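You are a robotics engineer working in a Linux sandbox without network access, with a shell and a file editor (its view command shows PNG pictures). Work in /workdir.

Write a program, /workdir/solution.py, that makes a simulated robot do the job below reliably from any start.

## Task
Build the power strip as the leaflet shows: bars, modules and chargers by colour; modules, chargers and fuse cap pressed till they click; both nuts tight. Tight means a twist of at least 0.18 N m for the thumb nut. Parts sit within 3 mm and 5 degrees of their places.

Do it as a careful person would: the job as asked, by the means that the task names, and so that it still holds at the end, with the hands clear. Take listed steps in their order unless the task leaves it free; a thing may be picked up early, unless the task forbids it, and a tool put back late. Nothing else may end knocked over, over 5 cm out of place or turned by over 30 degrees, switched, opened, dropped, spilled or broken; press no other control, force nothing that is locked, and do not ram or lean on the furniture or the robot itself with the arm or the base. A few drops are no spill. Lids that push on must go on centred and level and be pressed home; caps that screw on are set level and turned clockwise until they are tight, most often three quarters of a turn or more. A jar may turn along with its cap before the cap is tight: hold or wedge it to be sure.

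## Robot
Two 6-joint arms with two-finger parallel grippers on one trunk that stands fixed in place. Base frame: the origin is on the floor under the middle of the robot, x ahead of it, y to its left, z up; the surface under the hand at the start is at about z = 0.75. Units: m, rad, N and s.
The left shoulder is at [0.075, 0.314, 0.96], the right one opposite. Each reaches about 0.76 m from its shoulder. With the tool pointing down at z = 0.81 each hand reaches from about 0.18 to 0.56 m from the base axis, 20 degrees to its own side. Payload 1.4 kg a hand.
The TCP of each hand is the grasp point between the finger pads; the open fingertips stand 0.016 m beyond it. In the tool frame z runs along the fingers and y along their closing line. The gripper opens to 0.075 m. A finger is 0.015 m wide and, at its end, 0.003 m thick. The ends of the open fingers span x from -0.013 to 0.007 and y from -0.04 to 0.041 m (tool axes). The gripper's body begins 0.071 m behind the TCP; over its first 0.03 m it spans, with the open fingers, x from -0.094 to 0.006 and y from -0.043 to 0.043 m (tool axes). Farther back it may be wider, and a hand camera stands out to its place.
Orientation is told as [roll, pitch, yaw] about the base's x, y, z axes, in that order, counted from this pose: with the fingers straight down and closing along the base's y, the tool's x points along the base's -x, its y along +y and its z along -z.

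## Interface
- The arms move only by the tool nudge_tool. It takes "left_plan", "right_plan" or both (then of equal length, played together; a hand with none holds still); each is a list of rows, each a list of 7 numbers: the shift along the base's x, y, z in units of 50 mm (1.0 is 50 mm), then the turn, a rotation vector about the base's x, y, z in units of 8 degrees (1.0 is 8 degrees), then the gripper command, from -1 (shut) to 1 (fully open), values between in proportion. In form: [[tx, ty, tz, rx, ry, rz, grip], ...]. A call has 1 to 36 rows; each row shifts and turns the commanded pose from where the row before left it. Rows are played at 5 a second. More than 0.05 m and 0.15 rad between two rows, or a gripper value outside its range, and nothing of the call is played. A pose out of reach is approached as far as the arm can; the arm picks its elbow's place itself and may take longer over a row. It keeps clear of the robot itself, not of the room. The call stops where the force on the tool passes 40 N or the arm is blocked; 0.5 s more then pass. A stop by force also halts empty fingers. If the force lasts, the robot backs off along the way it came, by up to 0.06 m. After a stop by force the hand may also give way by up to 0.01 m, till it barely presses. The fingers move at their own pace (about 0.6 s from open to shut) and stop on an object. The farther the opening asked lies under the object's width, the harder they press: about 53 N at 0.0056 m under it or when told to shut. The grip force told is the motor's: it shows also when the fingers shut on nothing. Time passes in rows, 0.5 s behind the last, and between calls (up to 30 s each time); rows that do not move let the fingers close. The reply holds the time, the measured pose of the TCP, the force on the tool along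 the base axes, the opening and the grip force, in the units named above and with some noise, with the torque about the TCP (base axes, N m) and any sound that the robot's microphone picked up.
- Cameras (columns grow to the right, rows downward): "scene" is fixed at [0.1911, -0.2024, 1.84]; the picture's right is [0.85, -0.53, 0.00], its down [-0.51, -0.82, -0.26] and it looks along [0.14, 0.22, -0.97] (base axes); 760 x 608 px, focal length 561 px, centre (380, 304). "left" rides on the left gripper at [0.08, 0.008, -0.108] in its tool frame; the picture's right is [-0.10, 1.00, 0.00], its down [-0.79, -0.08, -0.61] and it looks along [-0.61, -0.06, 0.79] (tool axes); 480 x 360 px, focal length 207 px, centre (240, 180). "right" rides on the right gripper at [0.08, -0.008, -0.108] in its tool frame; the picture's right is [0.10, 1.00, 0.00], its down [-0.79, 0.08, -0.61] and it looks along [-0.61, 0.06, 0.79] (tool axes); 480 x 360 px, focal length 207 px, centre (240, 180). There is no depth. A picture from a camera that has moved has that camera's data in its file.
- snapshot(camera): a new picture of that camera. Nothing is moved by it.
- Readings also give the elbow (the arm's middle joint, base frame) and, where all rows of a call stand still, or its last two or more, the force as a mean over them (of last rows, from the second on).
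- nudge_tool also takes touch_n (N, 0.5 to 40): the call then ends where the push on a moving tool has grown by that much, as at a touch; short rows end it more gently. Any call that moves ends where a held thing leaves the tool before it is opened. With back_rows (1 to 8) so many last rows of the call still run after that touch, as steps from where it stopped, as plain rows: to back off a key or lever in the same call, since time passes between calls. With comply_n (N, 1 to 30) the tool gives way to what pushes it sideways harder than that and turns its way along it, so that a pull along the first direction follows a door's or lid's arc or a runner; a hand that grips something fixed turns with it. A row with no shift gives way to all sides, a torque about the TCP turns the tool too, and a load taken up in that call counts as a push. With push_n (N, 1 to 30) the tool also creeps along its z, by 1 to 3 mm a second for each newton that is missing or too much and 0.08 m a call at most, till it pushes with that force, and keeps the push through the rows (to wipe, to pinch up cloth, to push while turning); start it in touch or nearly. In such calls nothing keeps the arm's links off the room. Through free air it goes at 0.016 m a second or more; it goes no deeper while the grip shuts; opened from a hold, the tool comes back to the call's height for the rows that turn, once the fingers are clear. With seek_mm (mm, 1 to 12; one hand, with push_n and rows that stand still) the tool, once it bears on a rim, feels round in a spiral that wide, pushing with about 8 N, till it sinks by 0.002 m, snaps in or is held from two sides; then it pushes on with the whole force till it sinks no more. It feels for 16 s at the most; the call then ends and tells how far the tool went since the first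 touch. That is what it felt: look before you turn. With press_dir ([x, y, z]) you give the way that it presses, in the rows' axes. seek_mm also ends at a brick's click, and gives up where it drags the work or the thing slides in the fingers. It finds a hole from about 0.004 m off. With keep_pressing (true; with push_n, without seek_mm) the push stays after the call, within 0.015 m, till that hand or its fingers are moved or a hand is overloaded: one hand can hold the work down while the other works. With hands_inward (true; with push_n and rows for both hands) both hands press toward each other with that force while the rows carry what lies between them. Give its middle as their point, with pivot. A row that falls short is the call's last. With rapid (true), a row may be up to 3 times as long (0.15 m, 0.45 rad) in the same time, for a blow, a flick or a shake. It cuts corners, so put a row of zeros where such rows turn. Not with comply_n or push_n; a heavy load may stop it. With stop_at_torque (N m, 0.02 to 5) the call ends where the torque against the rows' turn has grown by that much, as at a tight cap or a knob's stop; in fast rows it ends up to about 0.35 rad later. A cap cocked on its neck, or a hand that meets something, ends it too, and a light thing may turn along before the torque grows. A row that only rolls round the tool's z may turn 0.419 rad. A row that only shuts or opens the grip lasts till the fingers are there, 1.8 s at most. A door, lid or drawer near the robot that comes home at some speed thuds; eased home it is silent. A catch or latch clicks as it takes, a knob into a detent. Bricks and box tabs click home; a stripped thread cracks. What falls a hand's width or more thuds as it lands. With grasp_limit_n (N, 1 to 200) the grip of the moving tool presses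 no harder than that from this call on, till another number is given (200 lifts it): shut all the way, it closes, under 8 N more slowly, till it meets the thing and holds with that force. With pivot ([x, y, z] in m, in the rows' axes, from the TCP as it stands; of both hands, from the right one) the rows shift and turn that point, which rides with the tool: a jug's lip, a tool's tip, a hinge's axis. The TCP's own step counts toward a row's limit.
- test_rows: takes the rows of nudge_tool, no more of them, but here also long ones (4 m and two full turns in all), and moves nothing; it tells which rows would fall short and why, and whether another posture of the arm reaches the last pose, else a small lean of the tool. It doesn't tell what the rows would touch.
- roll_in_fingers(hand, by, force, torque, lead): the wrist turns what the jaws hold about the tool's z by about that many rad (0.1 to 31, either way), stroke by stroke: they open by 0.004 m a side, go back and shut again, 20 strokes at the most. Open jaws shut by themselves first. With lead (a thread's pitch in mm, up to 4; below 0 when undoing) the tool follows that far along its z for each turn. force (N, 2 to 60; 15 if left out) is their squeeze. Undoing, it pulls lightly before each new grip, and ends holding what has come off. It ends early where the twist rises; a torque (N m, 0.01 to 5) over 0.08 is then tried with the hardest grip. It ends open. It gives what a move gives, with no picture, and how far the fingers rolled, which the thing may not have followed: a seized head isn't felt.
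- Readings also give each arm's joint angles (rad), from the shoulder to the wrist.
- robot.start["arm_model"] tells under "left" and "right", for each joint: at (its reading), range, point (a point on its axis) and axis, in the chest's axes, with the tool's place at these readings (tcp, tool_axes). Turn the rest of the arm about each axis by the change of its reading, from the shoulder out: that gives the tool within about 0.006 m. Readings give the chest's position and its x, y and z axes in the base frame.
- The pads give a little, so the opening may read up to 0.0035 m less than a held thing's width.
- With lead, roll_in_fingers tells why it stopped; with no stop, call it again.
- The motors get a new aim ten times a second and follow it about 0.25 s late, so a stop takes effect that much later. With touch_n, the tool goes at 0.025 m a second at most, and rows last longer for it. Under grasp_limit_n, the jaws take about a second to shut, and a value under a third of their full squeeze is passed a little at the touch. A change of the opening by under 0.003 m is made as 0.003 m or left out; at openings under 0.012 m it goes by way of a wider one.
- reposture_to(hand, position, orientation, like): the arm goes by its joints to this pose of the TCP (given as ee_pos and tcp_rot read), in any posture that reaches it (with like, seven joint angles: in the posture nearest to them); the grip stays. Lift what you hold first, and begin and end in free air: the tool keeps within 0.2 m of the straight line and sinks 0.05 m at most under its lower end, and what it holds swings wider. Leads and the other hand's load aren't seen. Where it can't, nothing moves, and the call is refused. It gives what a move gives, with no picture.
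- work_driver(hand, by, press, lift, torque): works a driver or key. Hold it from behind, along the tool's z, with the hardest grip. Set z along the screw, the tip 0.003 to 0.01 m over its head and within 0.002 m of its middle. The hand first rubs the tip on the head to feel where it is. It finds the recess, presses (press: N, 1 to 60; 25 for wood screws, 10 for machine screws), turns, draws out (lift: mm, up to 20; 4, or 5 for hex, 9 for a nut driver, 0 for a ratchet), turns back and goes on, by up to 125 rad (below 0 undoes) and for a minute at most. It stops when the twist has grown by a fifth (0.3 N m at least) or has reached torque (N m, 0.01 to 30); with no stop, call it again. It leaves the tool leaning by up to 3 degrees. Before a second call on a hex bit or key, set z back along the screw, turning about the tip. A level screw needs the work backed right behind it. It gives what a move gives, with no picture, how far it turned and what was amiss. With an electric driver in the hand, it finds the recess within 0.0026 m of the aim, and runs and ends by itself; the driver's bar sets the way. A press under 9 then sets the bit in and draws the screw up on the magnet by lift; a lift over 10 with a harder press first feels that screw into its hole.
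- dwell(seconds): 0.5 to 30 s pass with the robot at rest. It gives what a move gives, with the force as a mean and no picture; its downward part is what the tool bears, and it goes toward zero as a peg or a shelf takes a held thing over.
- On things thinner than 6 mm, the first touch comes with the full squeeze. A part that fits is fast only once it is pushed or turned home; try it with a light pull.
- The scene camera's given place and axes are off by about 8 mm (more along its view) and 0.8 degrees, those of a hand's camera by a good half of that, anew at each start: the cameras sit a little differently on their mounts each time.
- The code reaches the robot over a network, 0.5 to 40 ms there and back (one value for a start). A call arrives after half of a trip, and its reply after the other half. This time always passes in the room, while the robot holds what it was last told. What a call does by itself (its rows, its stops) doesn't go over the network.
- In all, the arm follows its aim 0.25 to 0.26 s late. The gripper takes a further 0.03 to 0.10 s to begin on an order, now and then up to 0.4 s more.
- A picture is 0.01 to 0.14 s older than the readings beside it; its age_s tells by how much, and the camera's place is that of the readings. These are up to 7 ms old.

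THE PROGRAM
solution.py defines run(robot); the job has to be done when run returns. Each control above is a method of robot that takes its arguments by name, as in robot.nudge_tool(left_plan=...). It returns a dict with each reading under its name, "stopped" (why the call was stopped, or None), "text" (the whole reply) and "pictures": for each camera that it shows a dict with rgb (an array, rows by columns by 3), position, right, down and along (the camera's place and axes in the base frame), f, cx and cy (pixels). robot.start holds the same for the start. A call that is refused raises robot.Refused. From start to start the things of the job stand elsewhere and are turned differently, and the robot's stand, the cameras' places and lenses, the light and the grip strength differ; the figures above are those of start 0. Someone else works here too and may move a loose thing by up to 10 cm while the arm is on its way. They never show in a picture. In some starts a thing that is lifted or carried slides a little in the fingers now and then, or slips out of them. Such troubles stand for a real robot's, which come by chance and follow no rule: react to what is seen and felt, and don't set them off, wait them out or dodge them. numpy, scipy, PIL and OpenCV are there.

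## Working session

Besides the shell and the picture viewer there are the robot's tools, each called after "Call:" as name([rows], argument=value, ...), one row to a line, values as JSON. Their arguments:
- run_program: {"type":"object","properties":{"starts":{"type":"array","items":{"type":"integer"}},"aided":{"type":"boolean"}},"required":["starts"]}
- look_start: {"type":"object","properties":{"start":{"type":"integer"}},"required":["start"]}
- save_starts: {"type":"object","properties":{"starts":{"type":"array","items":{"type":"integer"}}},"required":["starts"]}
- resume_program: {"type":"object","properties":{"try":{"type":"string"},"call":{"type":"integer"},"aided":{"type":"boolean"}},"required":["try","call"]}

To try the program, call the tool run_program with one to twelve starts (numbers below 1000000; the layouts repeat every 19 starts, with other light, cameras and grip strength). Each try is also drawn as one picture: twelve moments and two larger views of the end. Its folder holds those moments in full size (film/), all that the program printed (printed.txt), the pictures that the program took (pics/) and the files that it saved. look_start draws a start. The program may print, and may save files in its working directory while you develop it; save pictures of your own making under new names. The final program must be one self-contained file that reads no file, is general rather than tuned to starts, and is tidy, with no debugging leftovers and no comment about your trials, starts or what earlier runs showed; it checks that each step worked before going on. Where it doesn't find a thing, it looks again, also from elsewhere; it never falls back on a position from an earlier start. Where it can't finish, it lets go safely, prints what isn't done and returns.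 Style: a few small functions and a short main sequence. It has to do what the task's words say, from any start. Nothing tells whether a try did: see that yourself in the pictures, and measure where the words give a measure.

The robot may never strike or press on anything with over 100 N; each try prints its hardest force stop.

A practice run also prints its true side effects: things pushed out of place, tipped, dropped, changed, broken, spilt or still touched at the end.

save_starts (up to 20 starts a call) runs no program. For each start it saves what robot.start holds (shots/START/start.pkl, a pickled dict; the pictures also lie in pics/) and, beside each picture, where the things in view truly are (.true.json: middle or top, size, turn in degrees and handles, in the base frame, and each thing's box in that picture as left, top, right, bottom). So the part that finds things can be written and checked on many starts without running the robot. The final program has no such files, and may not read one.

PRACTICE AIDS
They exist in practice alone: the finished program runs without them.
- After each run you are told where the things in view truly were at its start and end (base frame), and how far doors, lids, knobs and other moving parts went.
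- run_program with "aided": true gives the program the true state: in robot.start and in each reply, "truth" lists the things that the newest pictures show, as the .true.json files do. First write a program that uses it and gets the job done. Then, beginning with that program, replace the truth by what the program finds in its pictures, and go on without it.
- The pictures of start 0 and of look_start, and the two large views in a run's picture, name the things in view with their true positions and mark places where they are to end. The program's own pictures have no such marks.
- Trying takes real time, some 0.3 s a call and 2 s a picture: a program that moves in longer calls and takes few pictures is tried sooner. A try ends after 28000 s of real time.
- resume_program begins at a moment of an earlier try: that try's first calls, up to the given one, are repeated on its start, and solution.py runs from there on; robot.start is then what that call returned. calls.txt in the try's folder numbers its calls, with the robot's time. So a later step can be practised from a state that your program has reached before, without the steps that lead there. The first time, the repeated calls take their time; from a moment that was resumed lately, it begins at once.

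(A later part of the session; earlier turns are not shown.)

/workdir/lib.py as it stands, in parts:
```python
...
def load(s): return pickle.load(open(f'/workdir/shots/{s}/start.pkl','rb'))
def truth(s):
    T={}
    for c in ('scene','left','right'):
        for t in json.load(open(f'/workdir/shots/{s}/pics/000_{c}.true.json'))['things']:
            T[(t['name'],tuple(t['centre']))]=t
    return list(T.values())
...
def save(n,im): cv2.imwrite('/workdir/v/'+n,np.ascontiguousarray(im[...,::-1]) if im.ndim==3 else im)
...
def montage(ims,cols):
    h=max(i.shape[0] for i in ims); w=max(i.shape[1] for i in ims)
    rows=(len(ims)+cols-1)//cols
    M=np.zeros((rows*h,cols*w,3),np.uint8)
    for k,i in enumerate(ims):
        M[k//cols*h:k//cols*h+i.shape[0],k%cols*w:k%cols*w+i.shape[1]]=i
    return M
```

View /workdir/v/m0.png

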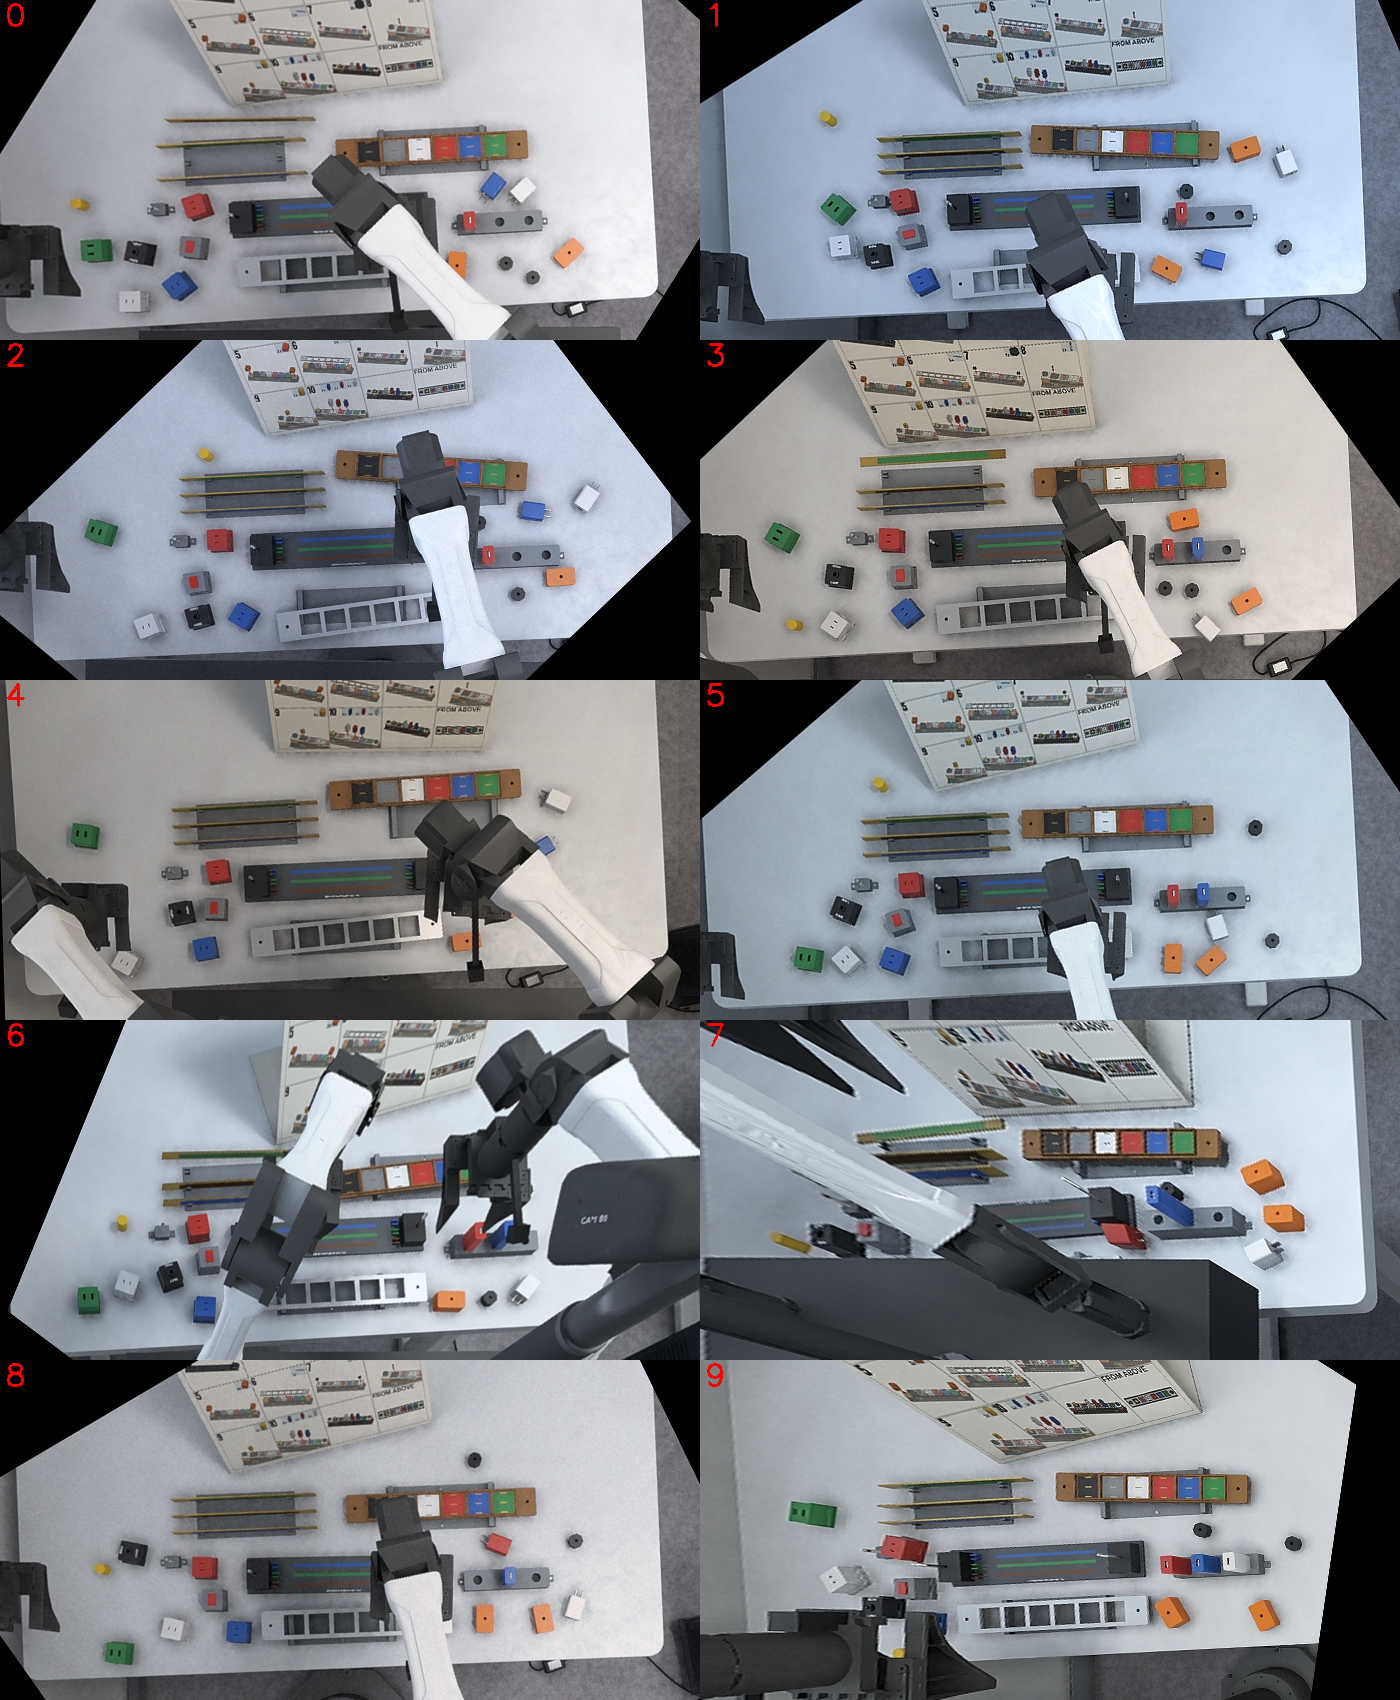

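View /workdir/v/m1.png

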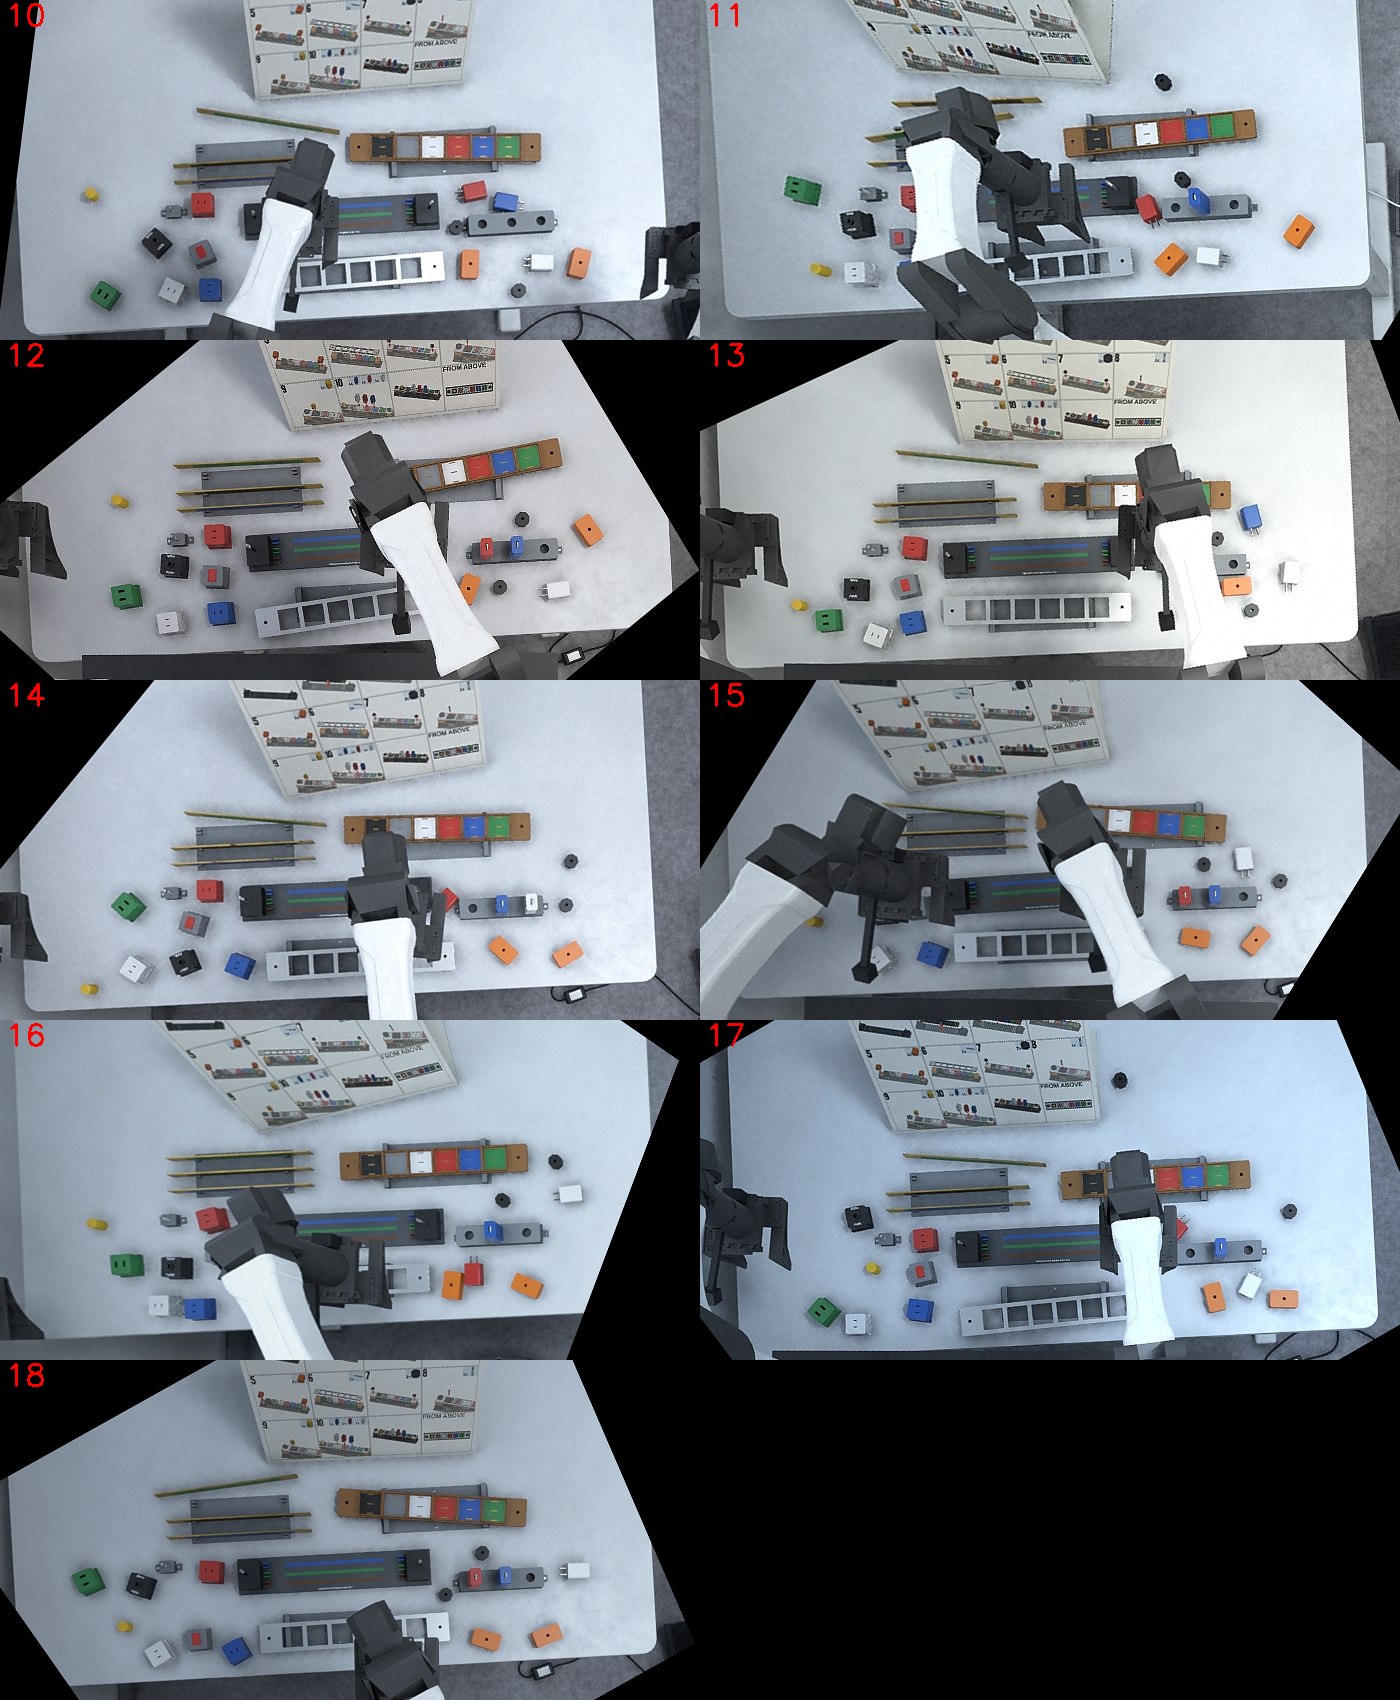

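```bash
cd /workdir; python3 - <<'E'
from lib import *
for s in range(19):
    for t in truth(s):
        if t['tilt']!=0 or (s in(3,7) and ('bar' in t['name'] or 'chassis' in t['name'])): print(s,t)
from scipy.spatial.transform import Rotation as Ro
for s in (0,1,5):
  d=load(s)
  for h in ('left','right'):
    m=d['arm_model'][h]
    # take to zero config
    pts=np.array(m['point']); ax=np.array(m['axis']); tcp=np.array(m['tcp']); R=np.array(m['tool_axes']).T
    q=np.array([0,0,0,np.pi/2,np.pi/2,np.pi/2,0])-m['at']
    for j in range(7):
        if j==2: continue
        Q=Ro.from_rotvec(ax[j]/np.linalg.norm(ax[j])*q[j]).as_matrix()
        pts[j+1:]=(pts[j+1:]-pts[j])@Q.T+pts[j]; ax[j+1:]=ax[j+1:]@Q.T
        tcp=Q@(tcp-pts[j])+pts[j]; R=Q@R
    np.set_printoptions(precision=4,suppress=True,linewidth=200)
    print(s,h,pts.tolist() and np.round(pts,4).tolist(),np.round(ax,3).tolist(),tcp,R.ravel())
d=load(7); save('a.png',cv2.resize(d['pictures']['scene']['rgb'],None,fx=1.5,fy=1.5,interpolation=cv2.INTER_CUBIC))
E
```

```text
2 {'name': 'end block', 'centre': [0.358, -0.256, 0.761], 'size': [0.034, 0.056, 0.02], 'yaw': -93.0, 'tilt': 4, 'foot_top_z': [0.75, 0.772], 'box': [199, 85, 223, 127]}
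3 {'name': 'strip chassis', 'centre': [0.438, 0.021, 0.784], 'size': [0.39, 0.074, 0.069], 'yaw': -87.0, 'tilt': 0, 'foot_top_z': [0.75, 0.819], 'box': [225, 153, 440, 194]}
3 {'name': 'brown bus bar', 'centre': [0.546, 0.212, 0.761], 'size': [0.289, 0.003, 0.018], 'yaw': -87.0, 'tilt': 0, 'foot_top_z': [0.752, 0.77], 'box': [344, 210, 457, 217]}
3 {'name': 'green bus bar', 'centre': [0.61, 0.211, 0.751], 'size': [0.289, 0.003, 0.018], 'yaw': -87.0, 'tilt': 90, 'foot_top_z': [0.75, 0.753], 'box': [360, 225, 435, 230]}
3 {'name': 'blue bus bar', 'centre': [0.513, 0.21, 0.761], 'size': [0.289, 0.003, 0.018], 'yaw': -87.0, 'tilt': 0, 'foot_top_z': [0.752, 0.77], 'box': [333, 200, 467, 207]}
7 {'name': 'strip chassis', 'centre': [0.329, 0.059, 0.784], 'size': [0.39, 0.074, 0.069], 'yaw': 95.0, 'tilt': 0, 'foot_top_z': [0.75, 0.819], 'box': [220, 64, 480, 127]}
7 {'name': 'brown bus bar', 'centre': [0.446, 0.262, 0.761], 'size': [0.289, 0.003, 0.018], 'yaw': -87.0, 'tilt': 0, 'foot_top_z': [0.752, 0.77], 'box': [350, 166, 480, 181]}
7 {'name': 'green bus bar', 'centre': [0.508, 0.271, 0.751], 'size': [0.289, 0.003, 0.018], 'yaw': -84.0, 'tilt': 90, 'foot_top_z': [0.75, 0.753], 'box': [340, 189, 480, 199]}
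7 {'name': 'blue bus bar', 'centre': [0.413, 0.26, 0.761], 'size': [0.289, 0.003, 0.018], 'yaw': -87.0, 'tilt': 0, 'foot_top_z': [0.752, 0.77], 'box': [358, 151, 480, 166]}
7 {'name': 'white test charger', 'centre': [0.263, -0.407, 0.761], 'size': [0.022, 0.033, 0.06], 'yaw': -64.0, 'tilt': 90, 'foot_top_z': [0.75, 0.772], 'box': [0, 0, 21, 13]}
9 {'name': 'red socket module', 'centre': [0.505, 0.311, 0.765], 'size': [0.044, 0.044, 0.028], 'yaw': 74.0, 'tilt': 3, 'foot_top_z': [0.75, 0.78], 'box': [410, 180, 443, 204]}
14 {'name': 'green bus bar', 'centre': [0.6, 0.087, 0.76], 'size': [0.289, 0.003, 0.018], 'yaw': -95.0, 'tilt': 4, 'foot_top_z': [0.75, 0.771], 'box': [344, 209, 425, 218]}
0 left [[0.06, 0.3, -0.0409], [0.0799, 0.3, 0.0], [0.0799, 0.3, 0.0], [0.0801, 0.3, 0.264], [0.325, 0.2999, 0.324], [0.3645, 0.2999, 0.25], [0.325, 0.2999, 0.2147]] [[0.0, 0.0, -1.0], [0.0, 1.0, 0.0], [0.0, 0.0, 0.0], [0.0, 1.0, 0.0], [0.0, 1.0, -0.0], [1.0, -0.0, -0.0], [0.0, 0.0, 1.0]] [0.2809 0.2999 0.0837] [-1.      0.0001 -0.0001  0.0001  1.     -0.0001  0.0001 -0.0001 -1.    ]
0 right [[0.06, -0.3, -0.0409], [0.08, -0.2999, 0.0], [0.08, -0.2999, 0.0], [0.08, -0.3, 0.264], [0.325, -0.3, 0.324], [0.3645, -0.3, 0.25], [0.325, -0.3, 0.2147]] [[0.0, 0.0, 1.0], [0.0, 1.0, 0.0], [0.0, 0.0, 0.0], [0.0, 1.0, 0.0], [0.0, 1.0, 0.0], [-1.0, 0.0, -0.0], [0.0, -0.0, -1.0]] [ 0.2811 -0.3     0.0837] [-1.     -0.      0.0001 -0.      1.     -0.0001 -0.0002 -0.0001 -1.    ]
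1 left [[0.06, 0.3, -0.0409], [0.08, 0.3, -0.0], [0.08, 0.3, -0.0], [0.08, 0.3, 0.264], [0.325, 0.3, 0.324], [0.3645, 0.3, 0.25], [0.325, 0.3, 0.2147]] [[0.0, 0.0, -1.0], [0.0, 1.0, 0.0], [0.0, 0.0, 0.0], [0.0, 1.0, 0.0], [0.0, 1.0, -0.0], [1.0, -0.0, -0.0], [0.0, -0.0, 1.0]] [0.2809 0.3    0.0837] [-1.     -0.0001 -0.0001 -0.      1.      0.      0.     -0.     -1.    ]
1 right [[0.06, -0.3, -0.0409], [0.08, -0.2999, 0.0], [0.08, -0.2999, 0.0], [0.08, -0.3, 0.264], [0.3251, -0.2999, 0.324], [0.3645, -0.3, 0.25], [0.325, -0.3, 0.2147]] [[0.0, 0.0, 1.0], [-0.0, 1.0, 0.0], [0.0, 0.0, 0.0], [-0.0, 1.0, 0.0], [-0.0, 1.0, 0.0], [-1.0, -0.0, 0.0], [-0.0, -0.0, -1.0]] [ 0.281  -0.3     0.0837] [-1.     -0.0001 -0.     -0.0001  1.     -0.      0.     -0.     -1.    ]
5 left [[0.06, 0.3, -0.0409], [0.08, 0.3, 0.0], [0.08, 0.3, 0.0], [0.08, 0.3, 0.264], [0.325, 0.3, 0.324], [0.3646, 0.3, 0.25], [0.325, 0.3, 0.2147]] [[0.0, 0.0, -1.0], [0.0, 1.0, 0.0], [0.0, 0.0, 0.0], [0.0, 1.0, -0.0], [0.0, 1.0, -0.0], [1.0, -0.0, -0.0], [-0.0, -0.0, 1.0]] [0.281  0.3    0.0837] [-1.      0.0002  0.0001  0.0001  1.      0.0001 -0.0001 -0.     -1.    ]
5 right [[0.06, -0.3, -0.0409], [0.08, -0.3, 0.0], [0.08, -0.3, 0.0], [0.08, -0.3, 0.264], [0.3251, -0.3, 0.324], [0.3645, -0.3, 0.2501], [0.325, -0.3, 0.2147]] [[0.0, 0.0, 1.0], [0.0, 1.0, 0.0], [0.0, 0.0, 0.0], [0.0, 1.0, 0.0], [0.0, 1.0, 0.0], [-1.0, 0.0, 0.0], [-0.0, -0.0, -1.0]] [ 0.281  -0.3001  0.0838] [-1.      0.0001 -0.      0.0001  1.     -0.0001  0.     -0.0001 -1.    ]
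```

View /workdir/v/a.png

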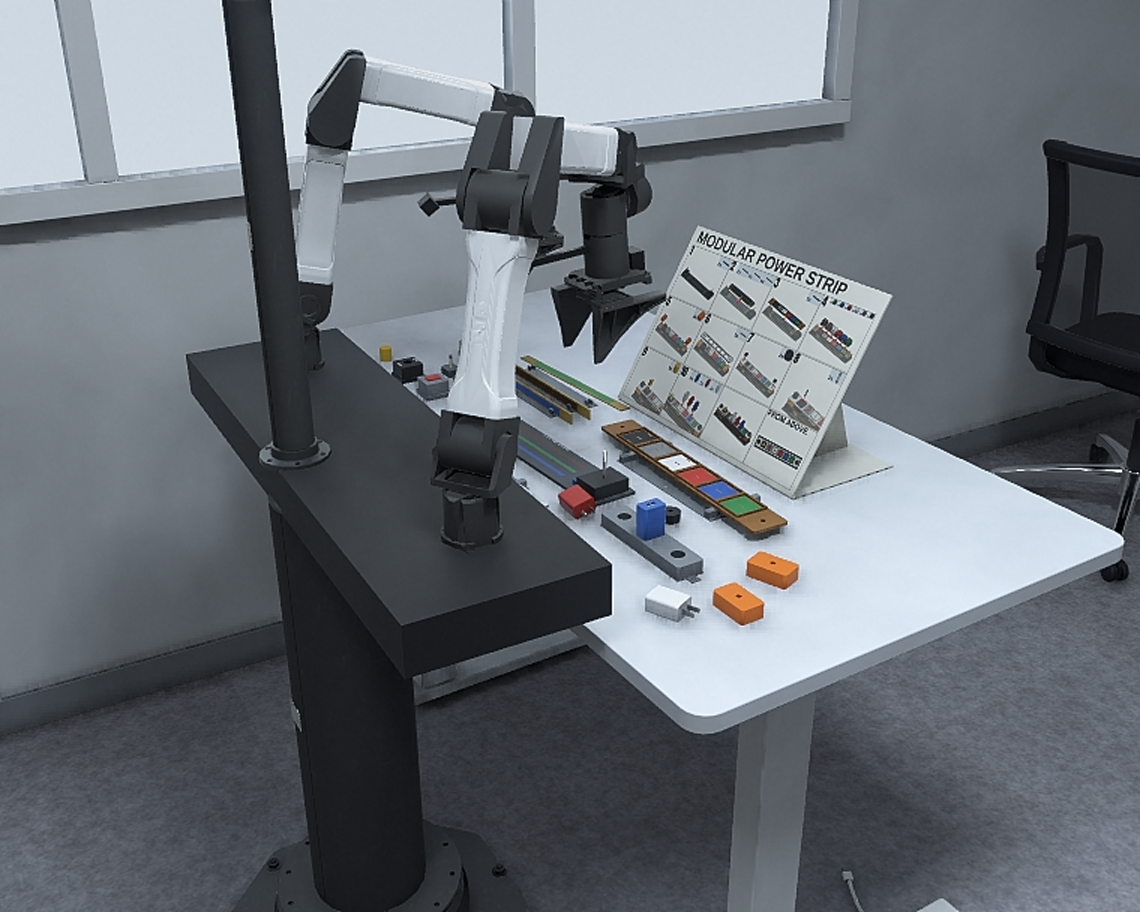

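```bash
cd /workdir; mkdir -p exp; cat > exp/base.py <<'E'
import numpy as np, pickle, time
from scipy.spatial.transform import Rotation as Rot
R0=np.diag([-1.,1.,-1.])
SIDE={'left':1,'right':-1}
def rv(v): return Rot.from_rotvec(v).as_matrix()
def vr(R): return Rot.from_matrix(R).as_rotvec()
def Rx(a): return rv([a,0,0])
def Ry(a): return rv([0,a,0])
def Rz(a): return rv([0,0,a])
D=np.pi/180
def pose(r,h): return np.array(r[h+'_ee_pos']),Rot.from_euler('xyz',r[h+'_tcp_rot']).as_matrix()@R0
def ori(yaw,tilt=0,roll=0): return Rz(yaw*D)@Ry(-tilt*D)@Rx(roll*D)@R0
class Bot:
    def __init__(s,robot):
        s.r=robot; s.last=robot.start; s.log=[]
        s.cmd={h:pose(s.last,h) for h in SIDE}; s.g={h:1. for h in SIDE}
    def rec(s,tag,r,**kw):
        d={k:v for k,v in r.items() if k!='pictures'}; d['tag']=tag; d['cmd']=dict(s.cmd); d['pics']=list(r.get('pictures',{})); d.update(kw)
        s.log.append(d); return r
    def go(s,h,p=None,R=None,g=None,step=.03,hold=1,**kw):
        p0,Ra=s.cmd[h]
        p=p0 if p is None else np.array(p,float); R=Ra if R is None else R
        if g is not None: s.g[h]=g
        w=vr(R@Ra.T); n=int(max(1,np.ceil(np.linalg.norm(p-p0)/step),np.ceil(np.linalg.norm(w)/.12)))
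        rows=[[*((p-p0)/n/.05),*(w/n/(8*D)),s.g[h]]]*n+[[0]*6+[s.g[h]]]*hold
        t=time.time()
        for i in range(0,len(rows),36):
            r=s.r.nudge_tool(**{h+'_plan':[[float(x) for x in q] for q in rows[i:i+36]]},**kw)
        s.cmd[h]=(p,R); s.last=r
        pm,Rm=pose(r,h)
        print(h,'cmd',p.round(4),'err',((pm-p)*1e3).round(1),(vr(Rm@R.T)/D).round(2),'F',r[h+'_ft_force'],'w',r[h+'_gripper_width'],r['stopped'],list(r['pictures']),'t',r['clock'],round(time.time()-t,2))
        return s.rec('go',r)
    def snap(s,c):
        t=time.time()
        r=s.r.snapshot(camera=c); print('snap',c,round(time.time()-t,2)); return s.rec('snap',r,pic=r['pictures'][c],cam=c)
    def dump(s): pickle.dump(s.log,open('log.pkl','wb'))
E
cat > exp/e1.py <<'E'
def run(robot):
    b=Bot(robot)
    print([t['name'] for t in robot.start['truth']])
    print([m for m in dir(robot) if not m.startswith('_')])
    try:
        r=b.go('left'); print(r['text']); print(r.keys())
        b.go('left'); b.go('left')
        b.go('right',[.27,-.35,.95])
        r=b.snap('scene'); print(r['text']); print(r.keys())
        b.snap('right')
        b.go('right',[.42,-.33,.86],ori(0,20)); b.snap('right')
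        b.go('right',[.32,-.24,.82],ori(0,0)); b.snap('right')
        b.go('right',[.52,-.2,.83],ori(0,20)); b.snap('right')
        b.go('right',[.53,-.08,.81],ori(0,20)); b.snap('right')
        b.go('right',[.42,0,.85],ori(0,0)); b.snap('right')
        b.go('right',[.27,-.35,.95],ori(0,0))
        b.go('left',[.33,.47,.83],ori(0,0)); b.snap('left')
        b.go('left',[.42,.45,.82],ori(0,20)); b.snap('left')
        b.go('left',[.42,.3,.88],ori(0,0)); b.snap('left')
        b.go('left',[.40,.20,.82],ori(0,0)); b.snap('left')
        b.go('left',[.39,.22,.84],ori(70,10)); b.snap('left')
        b.go('left',[.50,.3,.88],ori(0,20)); b.snap('left')
        b.go('left',[.52,.38,.81],ori(0,20)); b.snap('left')
        b.go('left',[.60,.25,1.0],ori(0,40)); b.snap('left')
        b.go('left',[.60,.1,1.0],ori(0,40)); b.snap('left')
        b.snap('scene')
    finally: b.dump()
E
cat exp/base.py exp/e1.py > solution.py
```

```text
(no output)
```

Call:
run_program(starts=[0], aided=true)

```text
start 0: the program ran to its end; ended at 38 s after 36 calls; force stops 0; side effects: none; picture: runs/003_start0/film.png
truly, at the start (base frame, m): strip chassis middle [0.388, 0.122, 0.784], turned -87.0 degrees; brown bus bar middle [0.576, 0.296, 0.759], turned -89.0 degrees; green bus bar middle [0.529, 0.314, 0.761], turned -87.0 degrees; blue bus bar middle [0.463, 0.31, 0.761], turned -87.0 degrees; module deck middle [0.517, -0.082, 0.766], turned -87.0 degrees; face plate middle [0.284, 0.111, 0.764], turned -86.0 degrees; end block middle [0.284, -0.13, 0.76], turned -94.0 degrees; end block middle [0.309, -0.353, 0.76], turned -137.0 degrees; fuse module middle [0.312, 0.491, 0.766], turned -101.0 degrees; lamp module middle [0.322, 0.386, 0.765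], turned -96.0 degrees; white socket module middle [0.217, 0.502, 0.764], turned 0.0 degrees; red socket module middle [0.403, 0.379, 0.764], turned -71.0 degrees; blue socket module middle [0.247, 0.415, 0.764], turned 38.0 degrees; usb module middle [0.317, 0.575, 0.764], turned 4.0 degrees; thumb nut middle [0.26, -0.281, 0.758], turned 48.0 degrees; thumb nut middle [0.289, -0.228, 0.758], turned -80.0 degrees
truly, at the end (base frame, m): strip chassis middle [0.388, 0.122, 0.784], turned -87.0 degrees; brown bus bar middle [0.576, 0.296, 0.759], turned -89.0 degrees; green bus bar middle [0.529, 0.314, 0.761], turned -87.0 degrees; blue bus bar middle [0.463, 0.31, 0.761], turned -87.0 degrees; module deck middle [0.517, -0.082, 0.766], turned -87.0 degrees; face plate middle [0.284, 0.111, 0.764], turned -86.0 degrees; end block middle [0.284, -0.13, 0.76], turned -94.0 degrees; end block middle [0.309, -0.353, 0.76], turned -137.0 degrees; lamp module middle [0.322, 0.386, 0.765], turned -96.0 degrees; white socket module middle [0.217, 0.502, 0.764], turned 0.0 degrees; red socket module middle [0.403, 0.379, 0.764], turned -71.0 degrees; usb module middle [0.317, 0.575, 0.764], turned 4.0 degrees; thumb nut middle [0.26, -0.281, 0.758], turned 48.0 degrees; thumb nut middle [0.289, -0.228, 0.758], turned -80.0 degrees; fuse cap middle [0.408, 0.608, 0.762], turned -97.0 degrees; white test charger middle [0.429, -0.256, 0.761], turned 133.0 degrees
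les', 'right_elbow', "left joints allow a turn about the tool's z of", 'chest position', 'chest axes', 'truth', 'pictures'])
left cmd [0.228  0.5028 0.9723] err [0. 0. 0.] [0. 0. 0.] F [0.3, 0.3, 0.2] w 0.075 None [] t 1.9 0.5
left cmd [0.228  0.5028 0.9723] err [0. 0. 0.] [0. 0. 0.] F [0.6, -0.1, -0.3] w 0.075 None [] t 2.8 0.51
right cmd [ 0.27 -0.35  0.95] err [-0.4 -0.8  1. ] [-0.57  0.23 -0.06] F [-0.8, 1.5, -0.1] w 0.075 None [] t 5.6 1.65
snap scene 1.45
taken
dict_keys(['stopped', 'text', 'taken', 'truth', 'pictures'])
snap right 0.68
right cmd [ 0.42 -0.33  0.86] err [-2.5  0.3  1. ] [-0.22  0.4   0.09] F [-0.8, 1.0, 0.2] w 0.075 None [] t 7.6 1.07
snap right 0.78
right cmd [ 0.32 -0.24  0.82] err [ 2.9 -0.4  1.7] [ 0.17 -0.8   0.17] F [-0.2, -0.1, 1.0] w 0.075 None [] t 9.3 1.0
snap right 0.8
right cmd [ 0.52 -0.2   0.83] err [-2.9 -0.9 -0.3] [0.27 0.12 0.1 ] F [-0.9, -0.2, -0.3] w 0.075 None [] t 11.5 1.26
snap right 1.38
right cmd [ 0.53 -0.08  0.81] err [0.3 0.2 2.3] [ 0.27 -0.17  0.38] F [-1.5, -0.6, 0.3] w 0.075 None [] t 13.3 0.99
snap right 0.86
right cmd [0.42 0.   0.85] err [ 1.3 -2.2  1.8] [ 0.12 -0.4   0.34] F [-4.4, -3.7, -1.1] w 0.075 None [] t 15.1 1.0
snap right 0.54
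right cmd [ 0.27 -0.35  0.95] err [ 2.6 -1.1  0.3] [-0.57  0.11  0.  ] F [0.1, -0.5, 0.3] w 0.075 None [] t 18.6 1.93
left cmd [0.33 0.47 0.83] err [-4.8 -0.1  0.9] [ 0.11  0.29 -0.11] F [-0.6, -0.1, 0.3] w 0.075 None [] t 20.6 1.35
snap left 0.59
left cmd [0.42 0.45 0.82] err [0.6 1.4 1.8] [ 0.27 -0.05 -0.02] F [-0.1, -0.7, 0.3] w 0.075 None [] t 22.1 0.9
snap left 0.62
left cmd [0.42 0.3  0.88] err [-0.2 -0.2  1.4] [-0.23 -0.11 -0.4 ] F [-0.3, 0.0, 0.5] w 0.075 None [] t 24.1 1.07
snap left 0.83
left cmd [0.4  0.2  0.82] err [-0.5 -0.4  3.3] [-0.52  0.12 -0.4 ] F [0.4, -0.3, -0.1] w 0.075 None [] t 25.6 0.9
snap left 0.59
left cmd [0.39 0.22 0.84] err [ 0.  -2.5 -0.8] [-0.26  0.22 -0.48] F [2.5, -0.1, -0.2] w 0.075 None [] t 28.6 1.55
snap left 0.57
left cmd [0.5  0.3  0.88] err [-0.1 -1.3  0.9] [ 0.11 -0.23  0.21] F [1.2, 0.3, 0.9] w 0.075 None [] t 31.6 1.69
snap left 0.79
left cmd [0.52 0.38 0.81] err [-2.7 -0.8 -0.2] [0.11 0.12 0.27] F [-0.1, -0.7, 0.5] w 0.075 None [] t 33.1 0.84
snap left 0.98
left cmd [0.6  0.25 1.  ] err [-0.4  1.8  1. ] [ 0.   -0.28  0.  ] F [-4.4, 1.0, -1.6] w 0.075 None [] t 35.7 1.38
snap left 0.67
left cmd [0.6 0.1 1. ] err [-0.9  0.3  2.3] [-0.18 -0.22 -0.15] F [-1.7, 0.8, -1.1] w 0.075 None [] t 37.5 0.8
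snap left 0.84
snap scene 0.98
```

```bash
cd /workdir; ls runs/003_start0 runs/003_start0/pics | head -40 | tr '\n' ' '; head -c 2500 runs/003_start0/printed.txt; head -5 runs/003_start0/calls.txt
python3 - <<'E'
from lib import *
L=pickle.load(open('runs/003_start0/log.pkl','rb'))
P=[d['pic']['rgb'] for d in L if d['tag']=='snap' and d['cam']!='scene']
save('a.png',montage(P[:12],3))
save('b.png',montage([cv2.resize(p[::-1,::-1],None,fx=3,fy=3,interpolation=cv2.INTER_CUBIC)[400:] for p in P[13:]],1))
E
```

```text
runs/003_start0: calls.txt film film.png log.pkl pics printed.txt solution.py  runs/003_start0/pics: 000_left.json 000_left.png 000_right.json 000_right.png 000_scene.json 000_scene.png 006_scene.json 006_scene.png 007_right.json 007_right.png 009_right.json 009_right.png 011_right.json 011_right.png 014_right.json 014_right.png 016_right.json 016_right.png 018_right.json 018_right.png 022_left.json 022_left.png 024_left.json 024_left.png 027_left.json 027_left.png 029_left.json 029_left.png 031_left.json 031_left.png ['strip chassis', 'brown bus bar', 'green bus bar', 'blue bus bar', 'module deck', 'face plate', 'end block', 'end block', 'fuse module', 'lamp module', 'white socket module', 'red socket module', 'blue socket module', 'usb module', 'thumb nut', 'thumb nut']
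['Refused', 'start']
left cmd [0.228  0.5028 0.9723] err [0. 0. 0.] [0. 0. 0.] F [-0.3, 0.0, 0.3] w 0.075 None [] t 1.0 0.54
clock: 1.0
left_ee_pos: [0.228, 0.5028, 0.9723]
left_tcp_rot: [0.014, -0.002, 0.002]
left_ft_force: [-0.3, 0.0, 0.3]
left_mean force: [0.02, -0.09, -0.19]
left_ft_torque: [0.0, 0.01, 0.02]
left_gripper_width: 0.075
left_grip_force: 0.1
left_joint angles: [-0.757, 0.072, 0.0, 1.782, 1.278, 1.58, -0.756]
left_elbow: [0.088, 0.3271, 1.2229]
right_ee_pos: [0.2673, -0.0565, 0.973]
right_tcp_rot: [-0.002, -0.002, 0.003]
right_ft_force: [0.3, -0.1, 0.5]
right_mean force: [0.02, 0.05, -0.18]
right_ft_torque: [0.0, 0.0, 0.03]
right_gripper_width: 0.075
right_grip_force: 0.1
right_joint angles: [0.771, 0.298, 0.0, 1.508, 1.335, 1.574, 0.766]
right_elbow: [0.1298, -0.232, 1.2121]
left joints allow a turn about the tool's z of: [1.222, -2.967]
chest position: [0.0001, 0.0, 0.96]
chest axes: [[1.0, 0.0, 0.0], [0.0, 1.0, 0.0], [0.0, 0.0, 1.0]]
dict_keys(['stopped', 'text', 'clock', 'left_ee_pos', 'left_tcp_rot', 'left_ft_force', 'left_mean force', 'left_ft_torque', 'left_gripper_width', 'left_grip_force', 'left_joint angles', 'left_elbow', 'right_ee_pos', 'right_tcp_rot', 'right_ft_force', 'right_mean force', 'right_ft_torque', 'right_gripper_width', 'right_grip_force', 'right_joint angles', 'right_elbow', "left joints allow a turn about the tool's z of", 'chest position', 'chest axes', 'truth', 'pictures'])
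left cmd [0.228  0.5028 0.9723] err [0. 0. 0.] [0. 0. 0.] F [0.3, 0.3, 0.2] w 0.075 None [] t 1.9 0.5
left cmd [0.228  0.5028 0.9723] err [0. 0. 0.] [0. 0. 0.] F [0.6, -0.1, -0.3] w 0.075 None [] t 2.8 0.51
right cmd [ 0.27 -0.35  0.95] err [-0.4 -0.8  1. ] [-0.57  0.23 -0.06] F [-0.8, 1.5, -0.1] w 0.075 None [] t 5.6 1.65
snap scene 1.45
taken
dict_keys(['stopped', 'text', 'taken', 'truth', 'pictures'])
snap right 0.68
right cmd [ 0.42 -0.33  0.86] err [-2.5  0.3  1. ] [-0.22  0.4   0.09] F [-0.8, 1.0, 0.2] w 0.075 None [] t 7.6 1.07
snap right 0.78
right cmd [ 0.32 -0.24  0.82] err [ 2.9 -0.4  1.7] [ 0.17 -0.8   0.17] F [-0.2, -0.1, 1.0] w 0.075 None [] t 9.3 1.0
snap right 0.8
right cmd [ 0.52 -0.2   0.83] err [-2.9 -0.9 -0.3] [0.27 0.12 0.1 ] F [-0.9, -0.2, -0.3] w 0.075 None [] t 11.51 1.0 s nudge_tool
2 1.9 s nudge_tool
3 2.8 s nudge_tool
4 5.6 s nudge_tool
5 5.6 s snapshot
```

View /workdir/v/a.png

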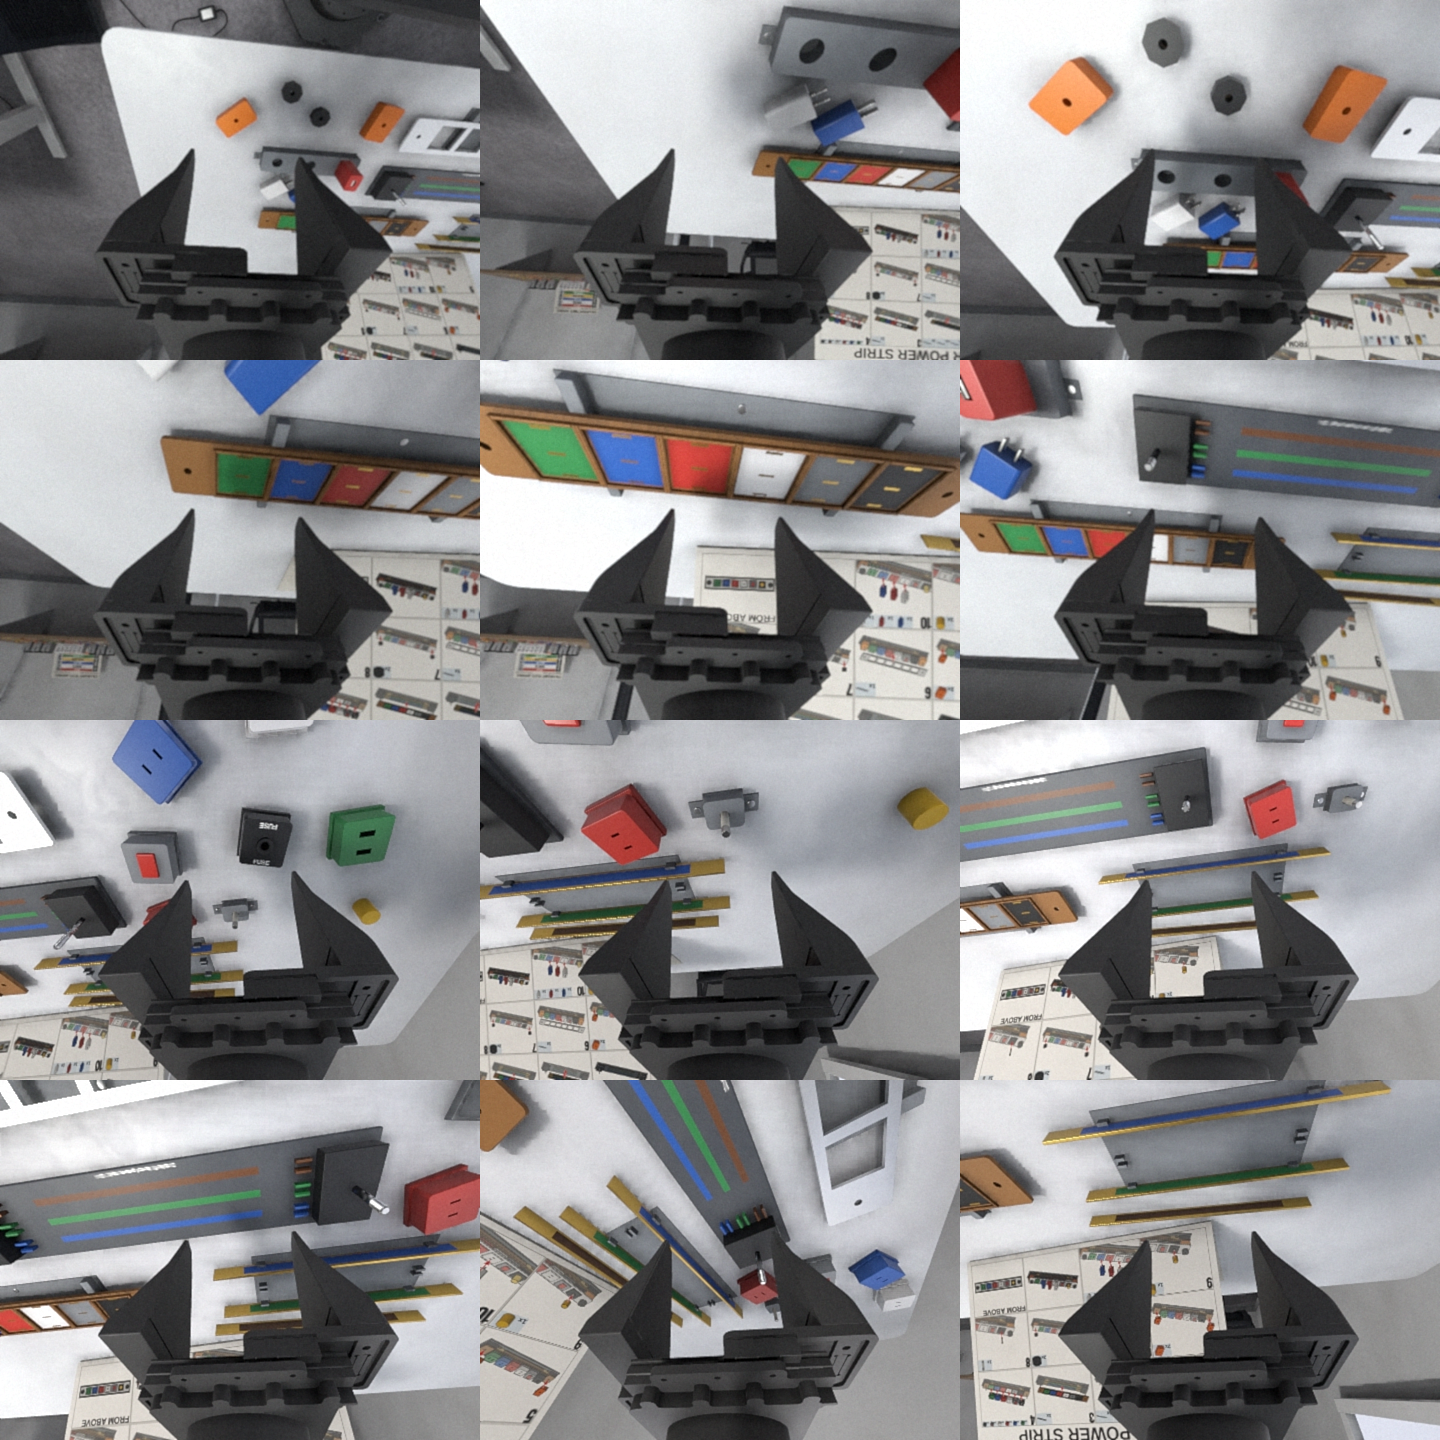

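View /workdir/v/b.png

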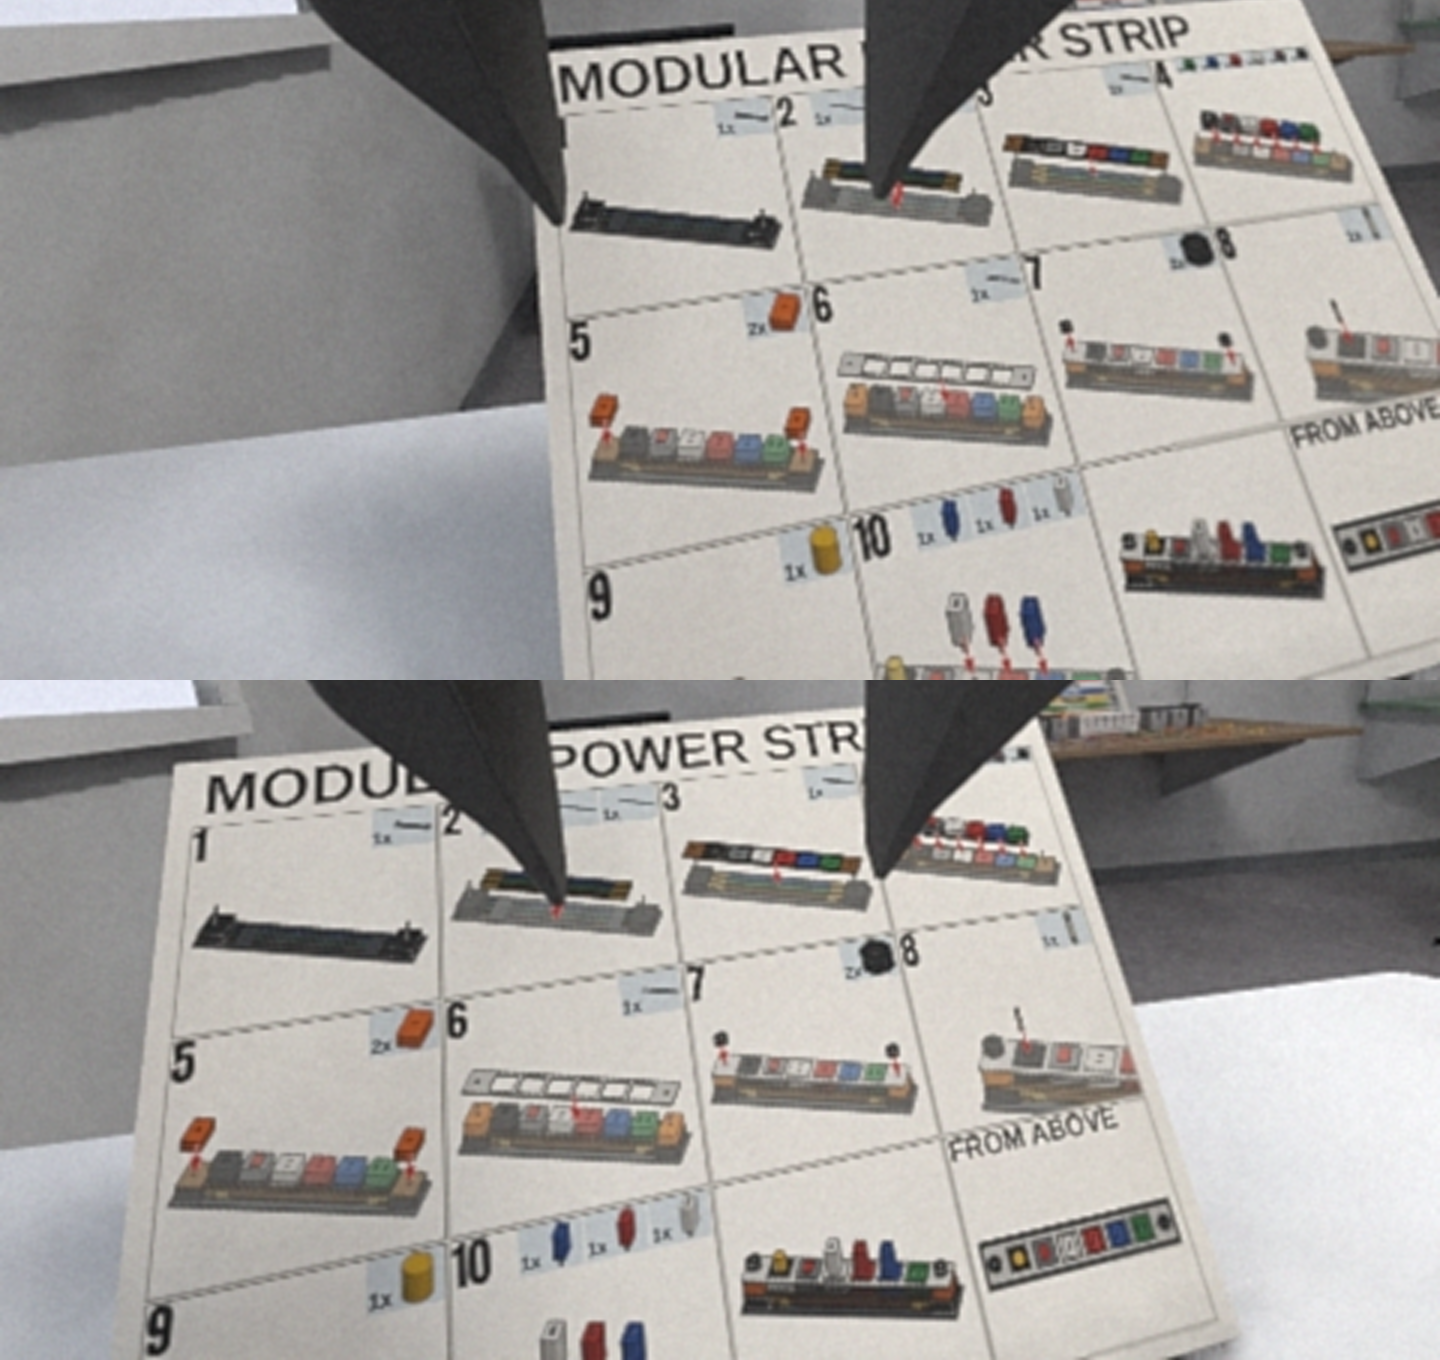

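```bash
cd /workdir; python3 - <<'E'
from lib import *
L=pickle.load(open('runs/003_start0/log.pkl','rb'))
P=[d['pic']['rgb'] for d in L if d['tag']=='snap' and d['cam']!='scene']
def z(i,x,y,w=120,h=90,k=4,g=.6): 
    im=cv2.resize(P[i][y:y+h,x:x+w][::-1,::-1],None,fx=k,fy=k,interpolation=cv2.INTER_CUBIC)
    return (255*(im/255.)**g).astype(np.uint8)
save('a.png',montage([z(9,280,55),z(10,220,120),z(6,225,75),z(7,195,50),z(7,90,55),z(6,100,0),z(4,120,50),z(5,0,60),z(2,170,10)],3))
E
```

```text
(no output)
```

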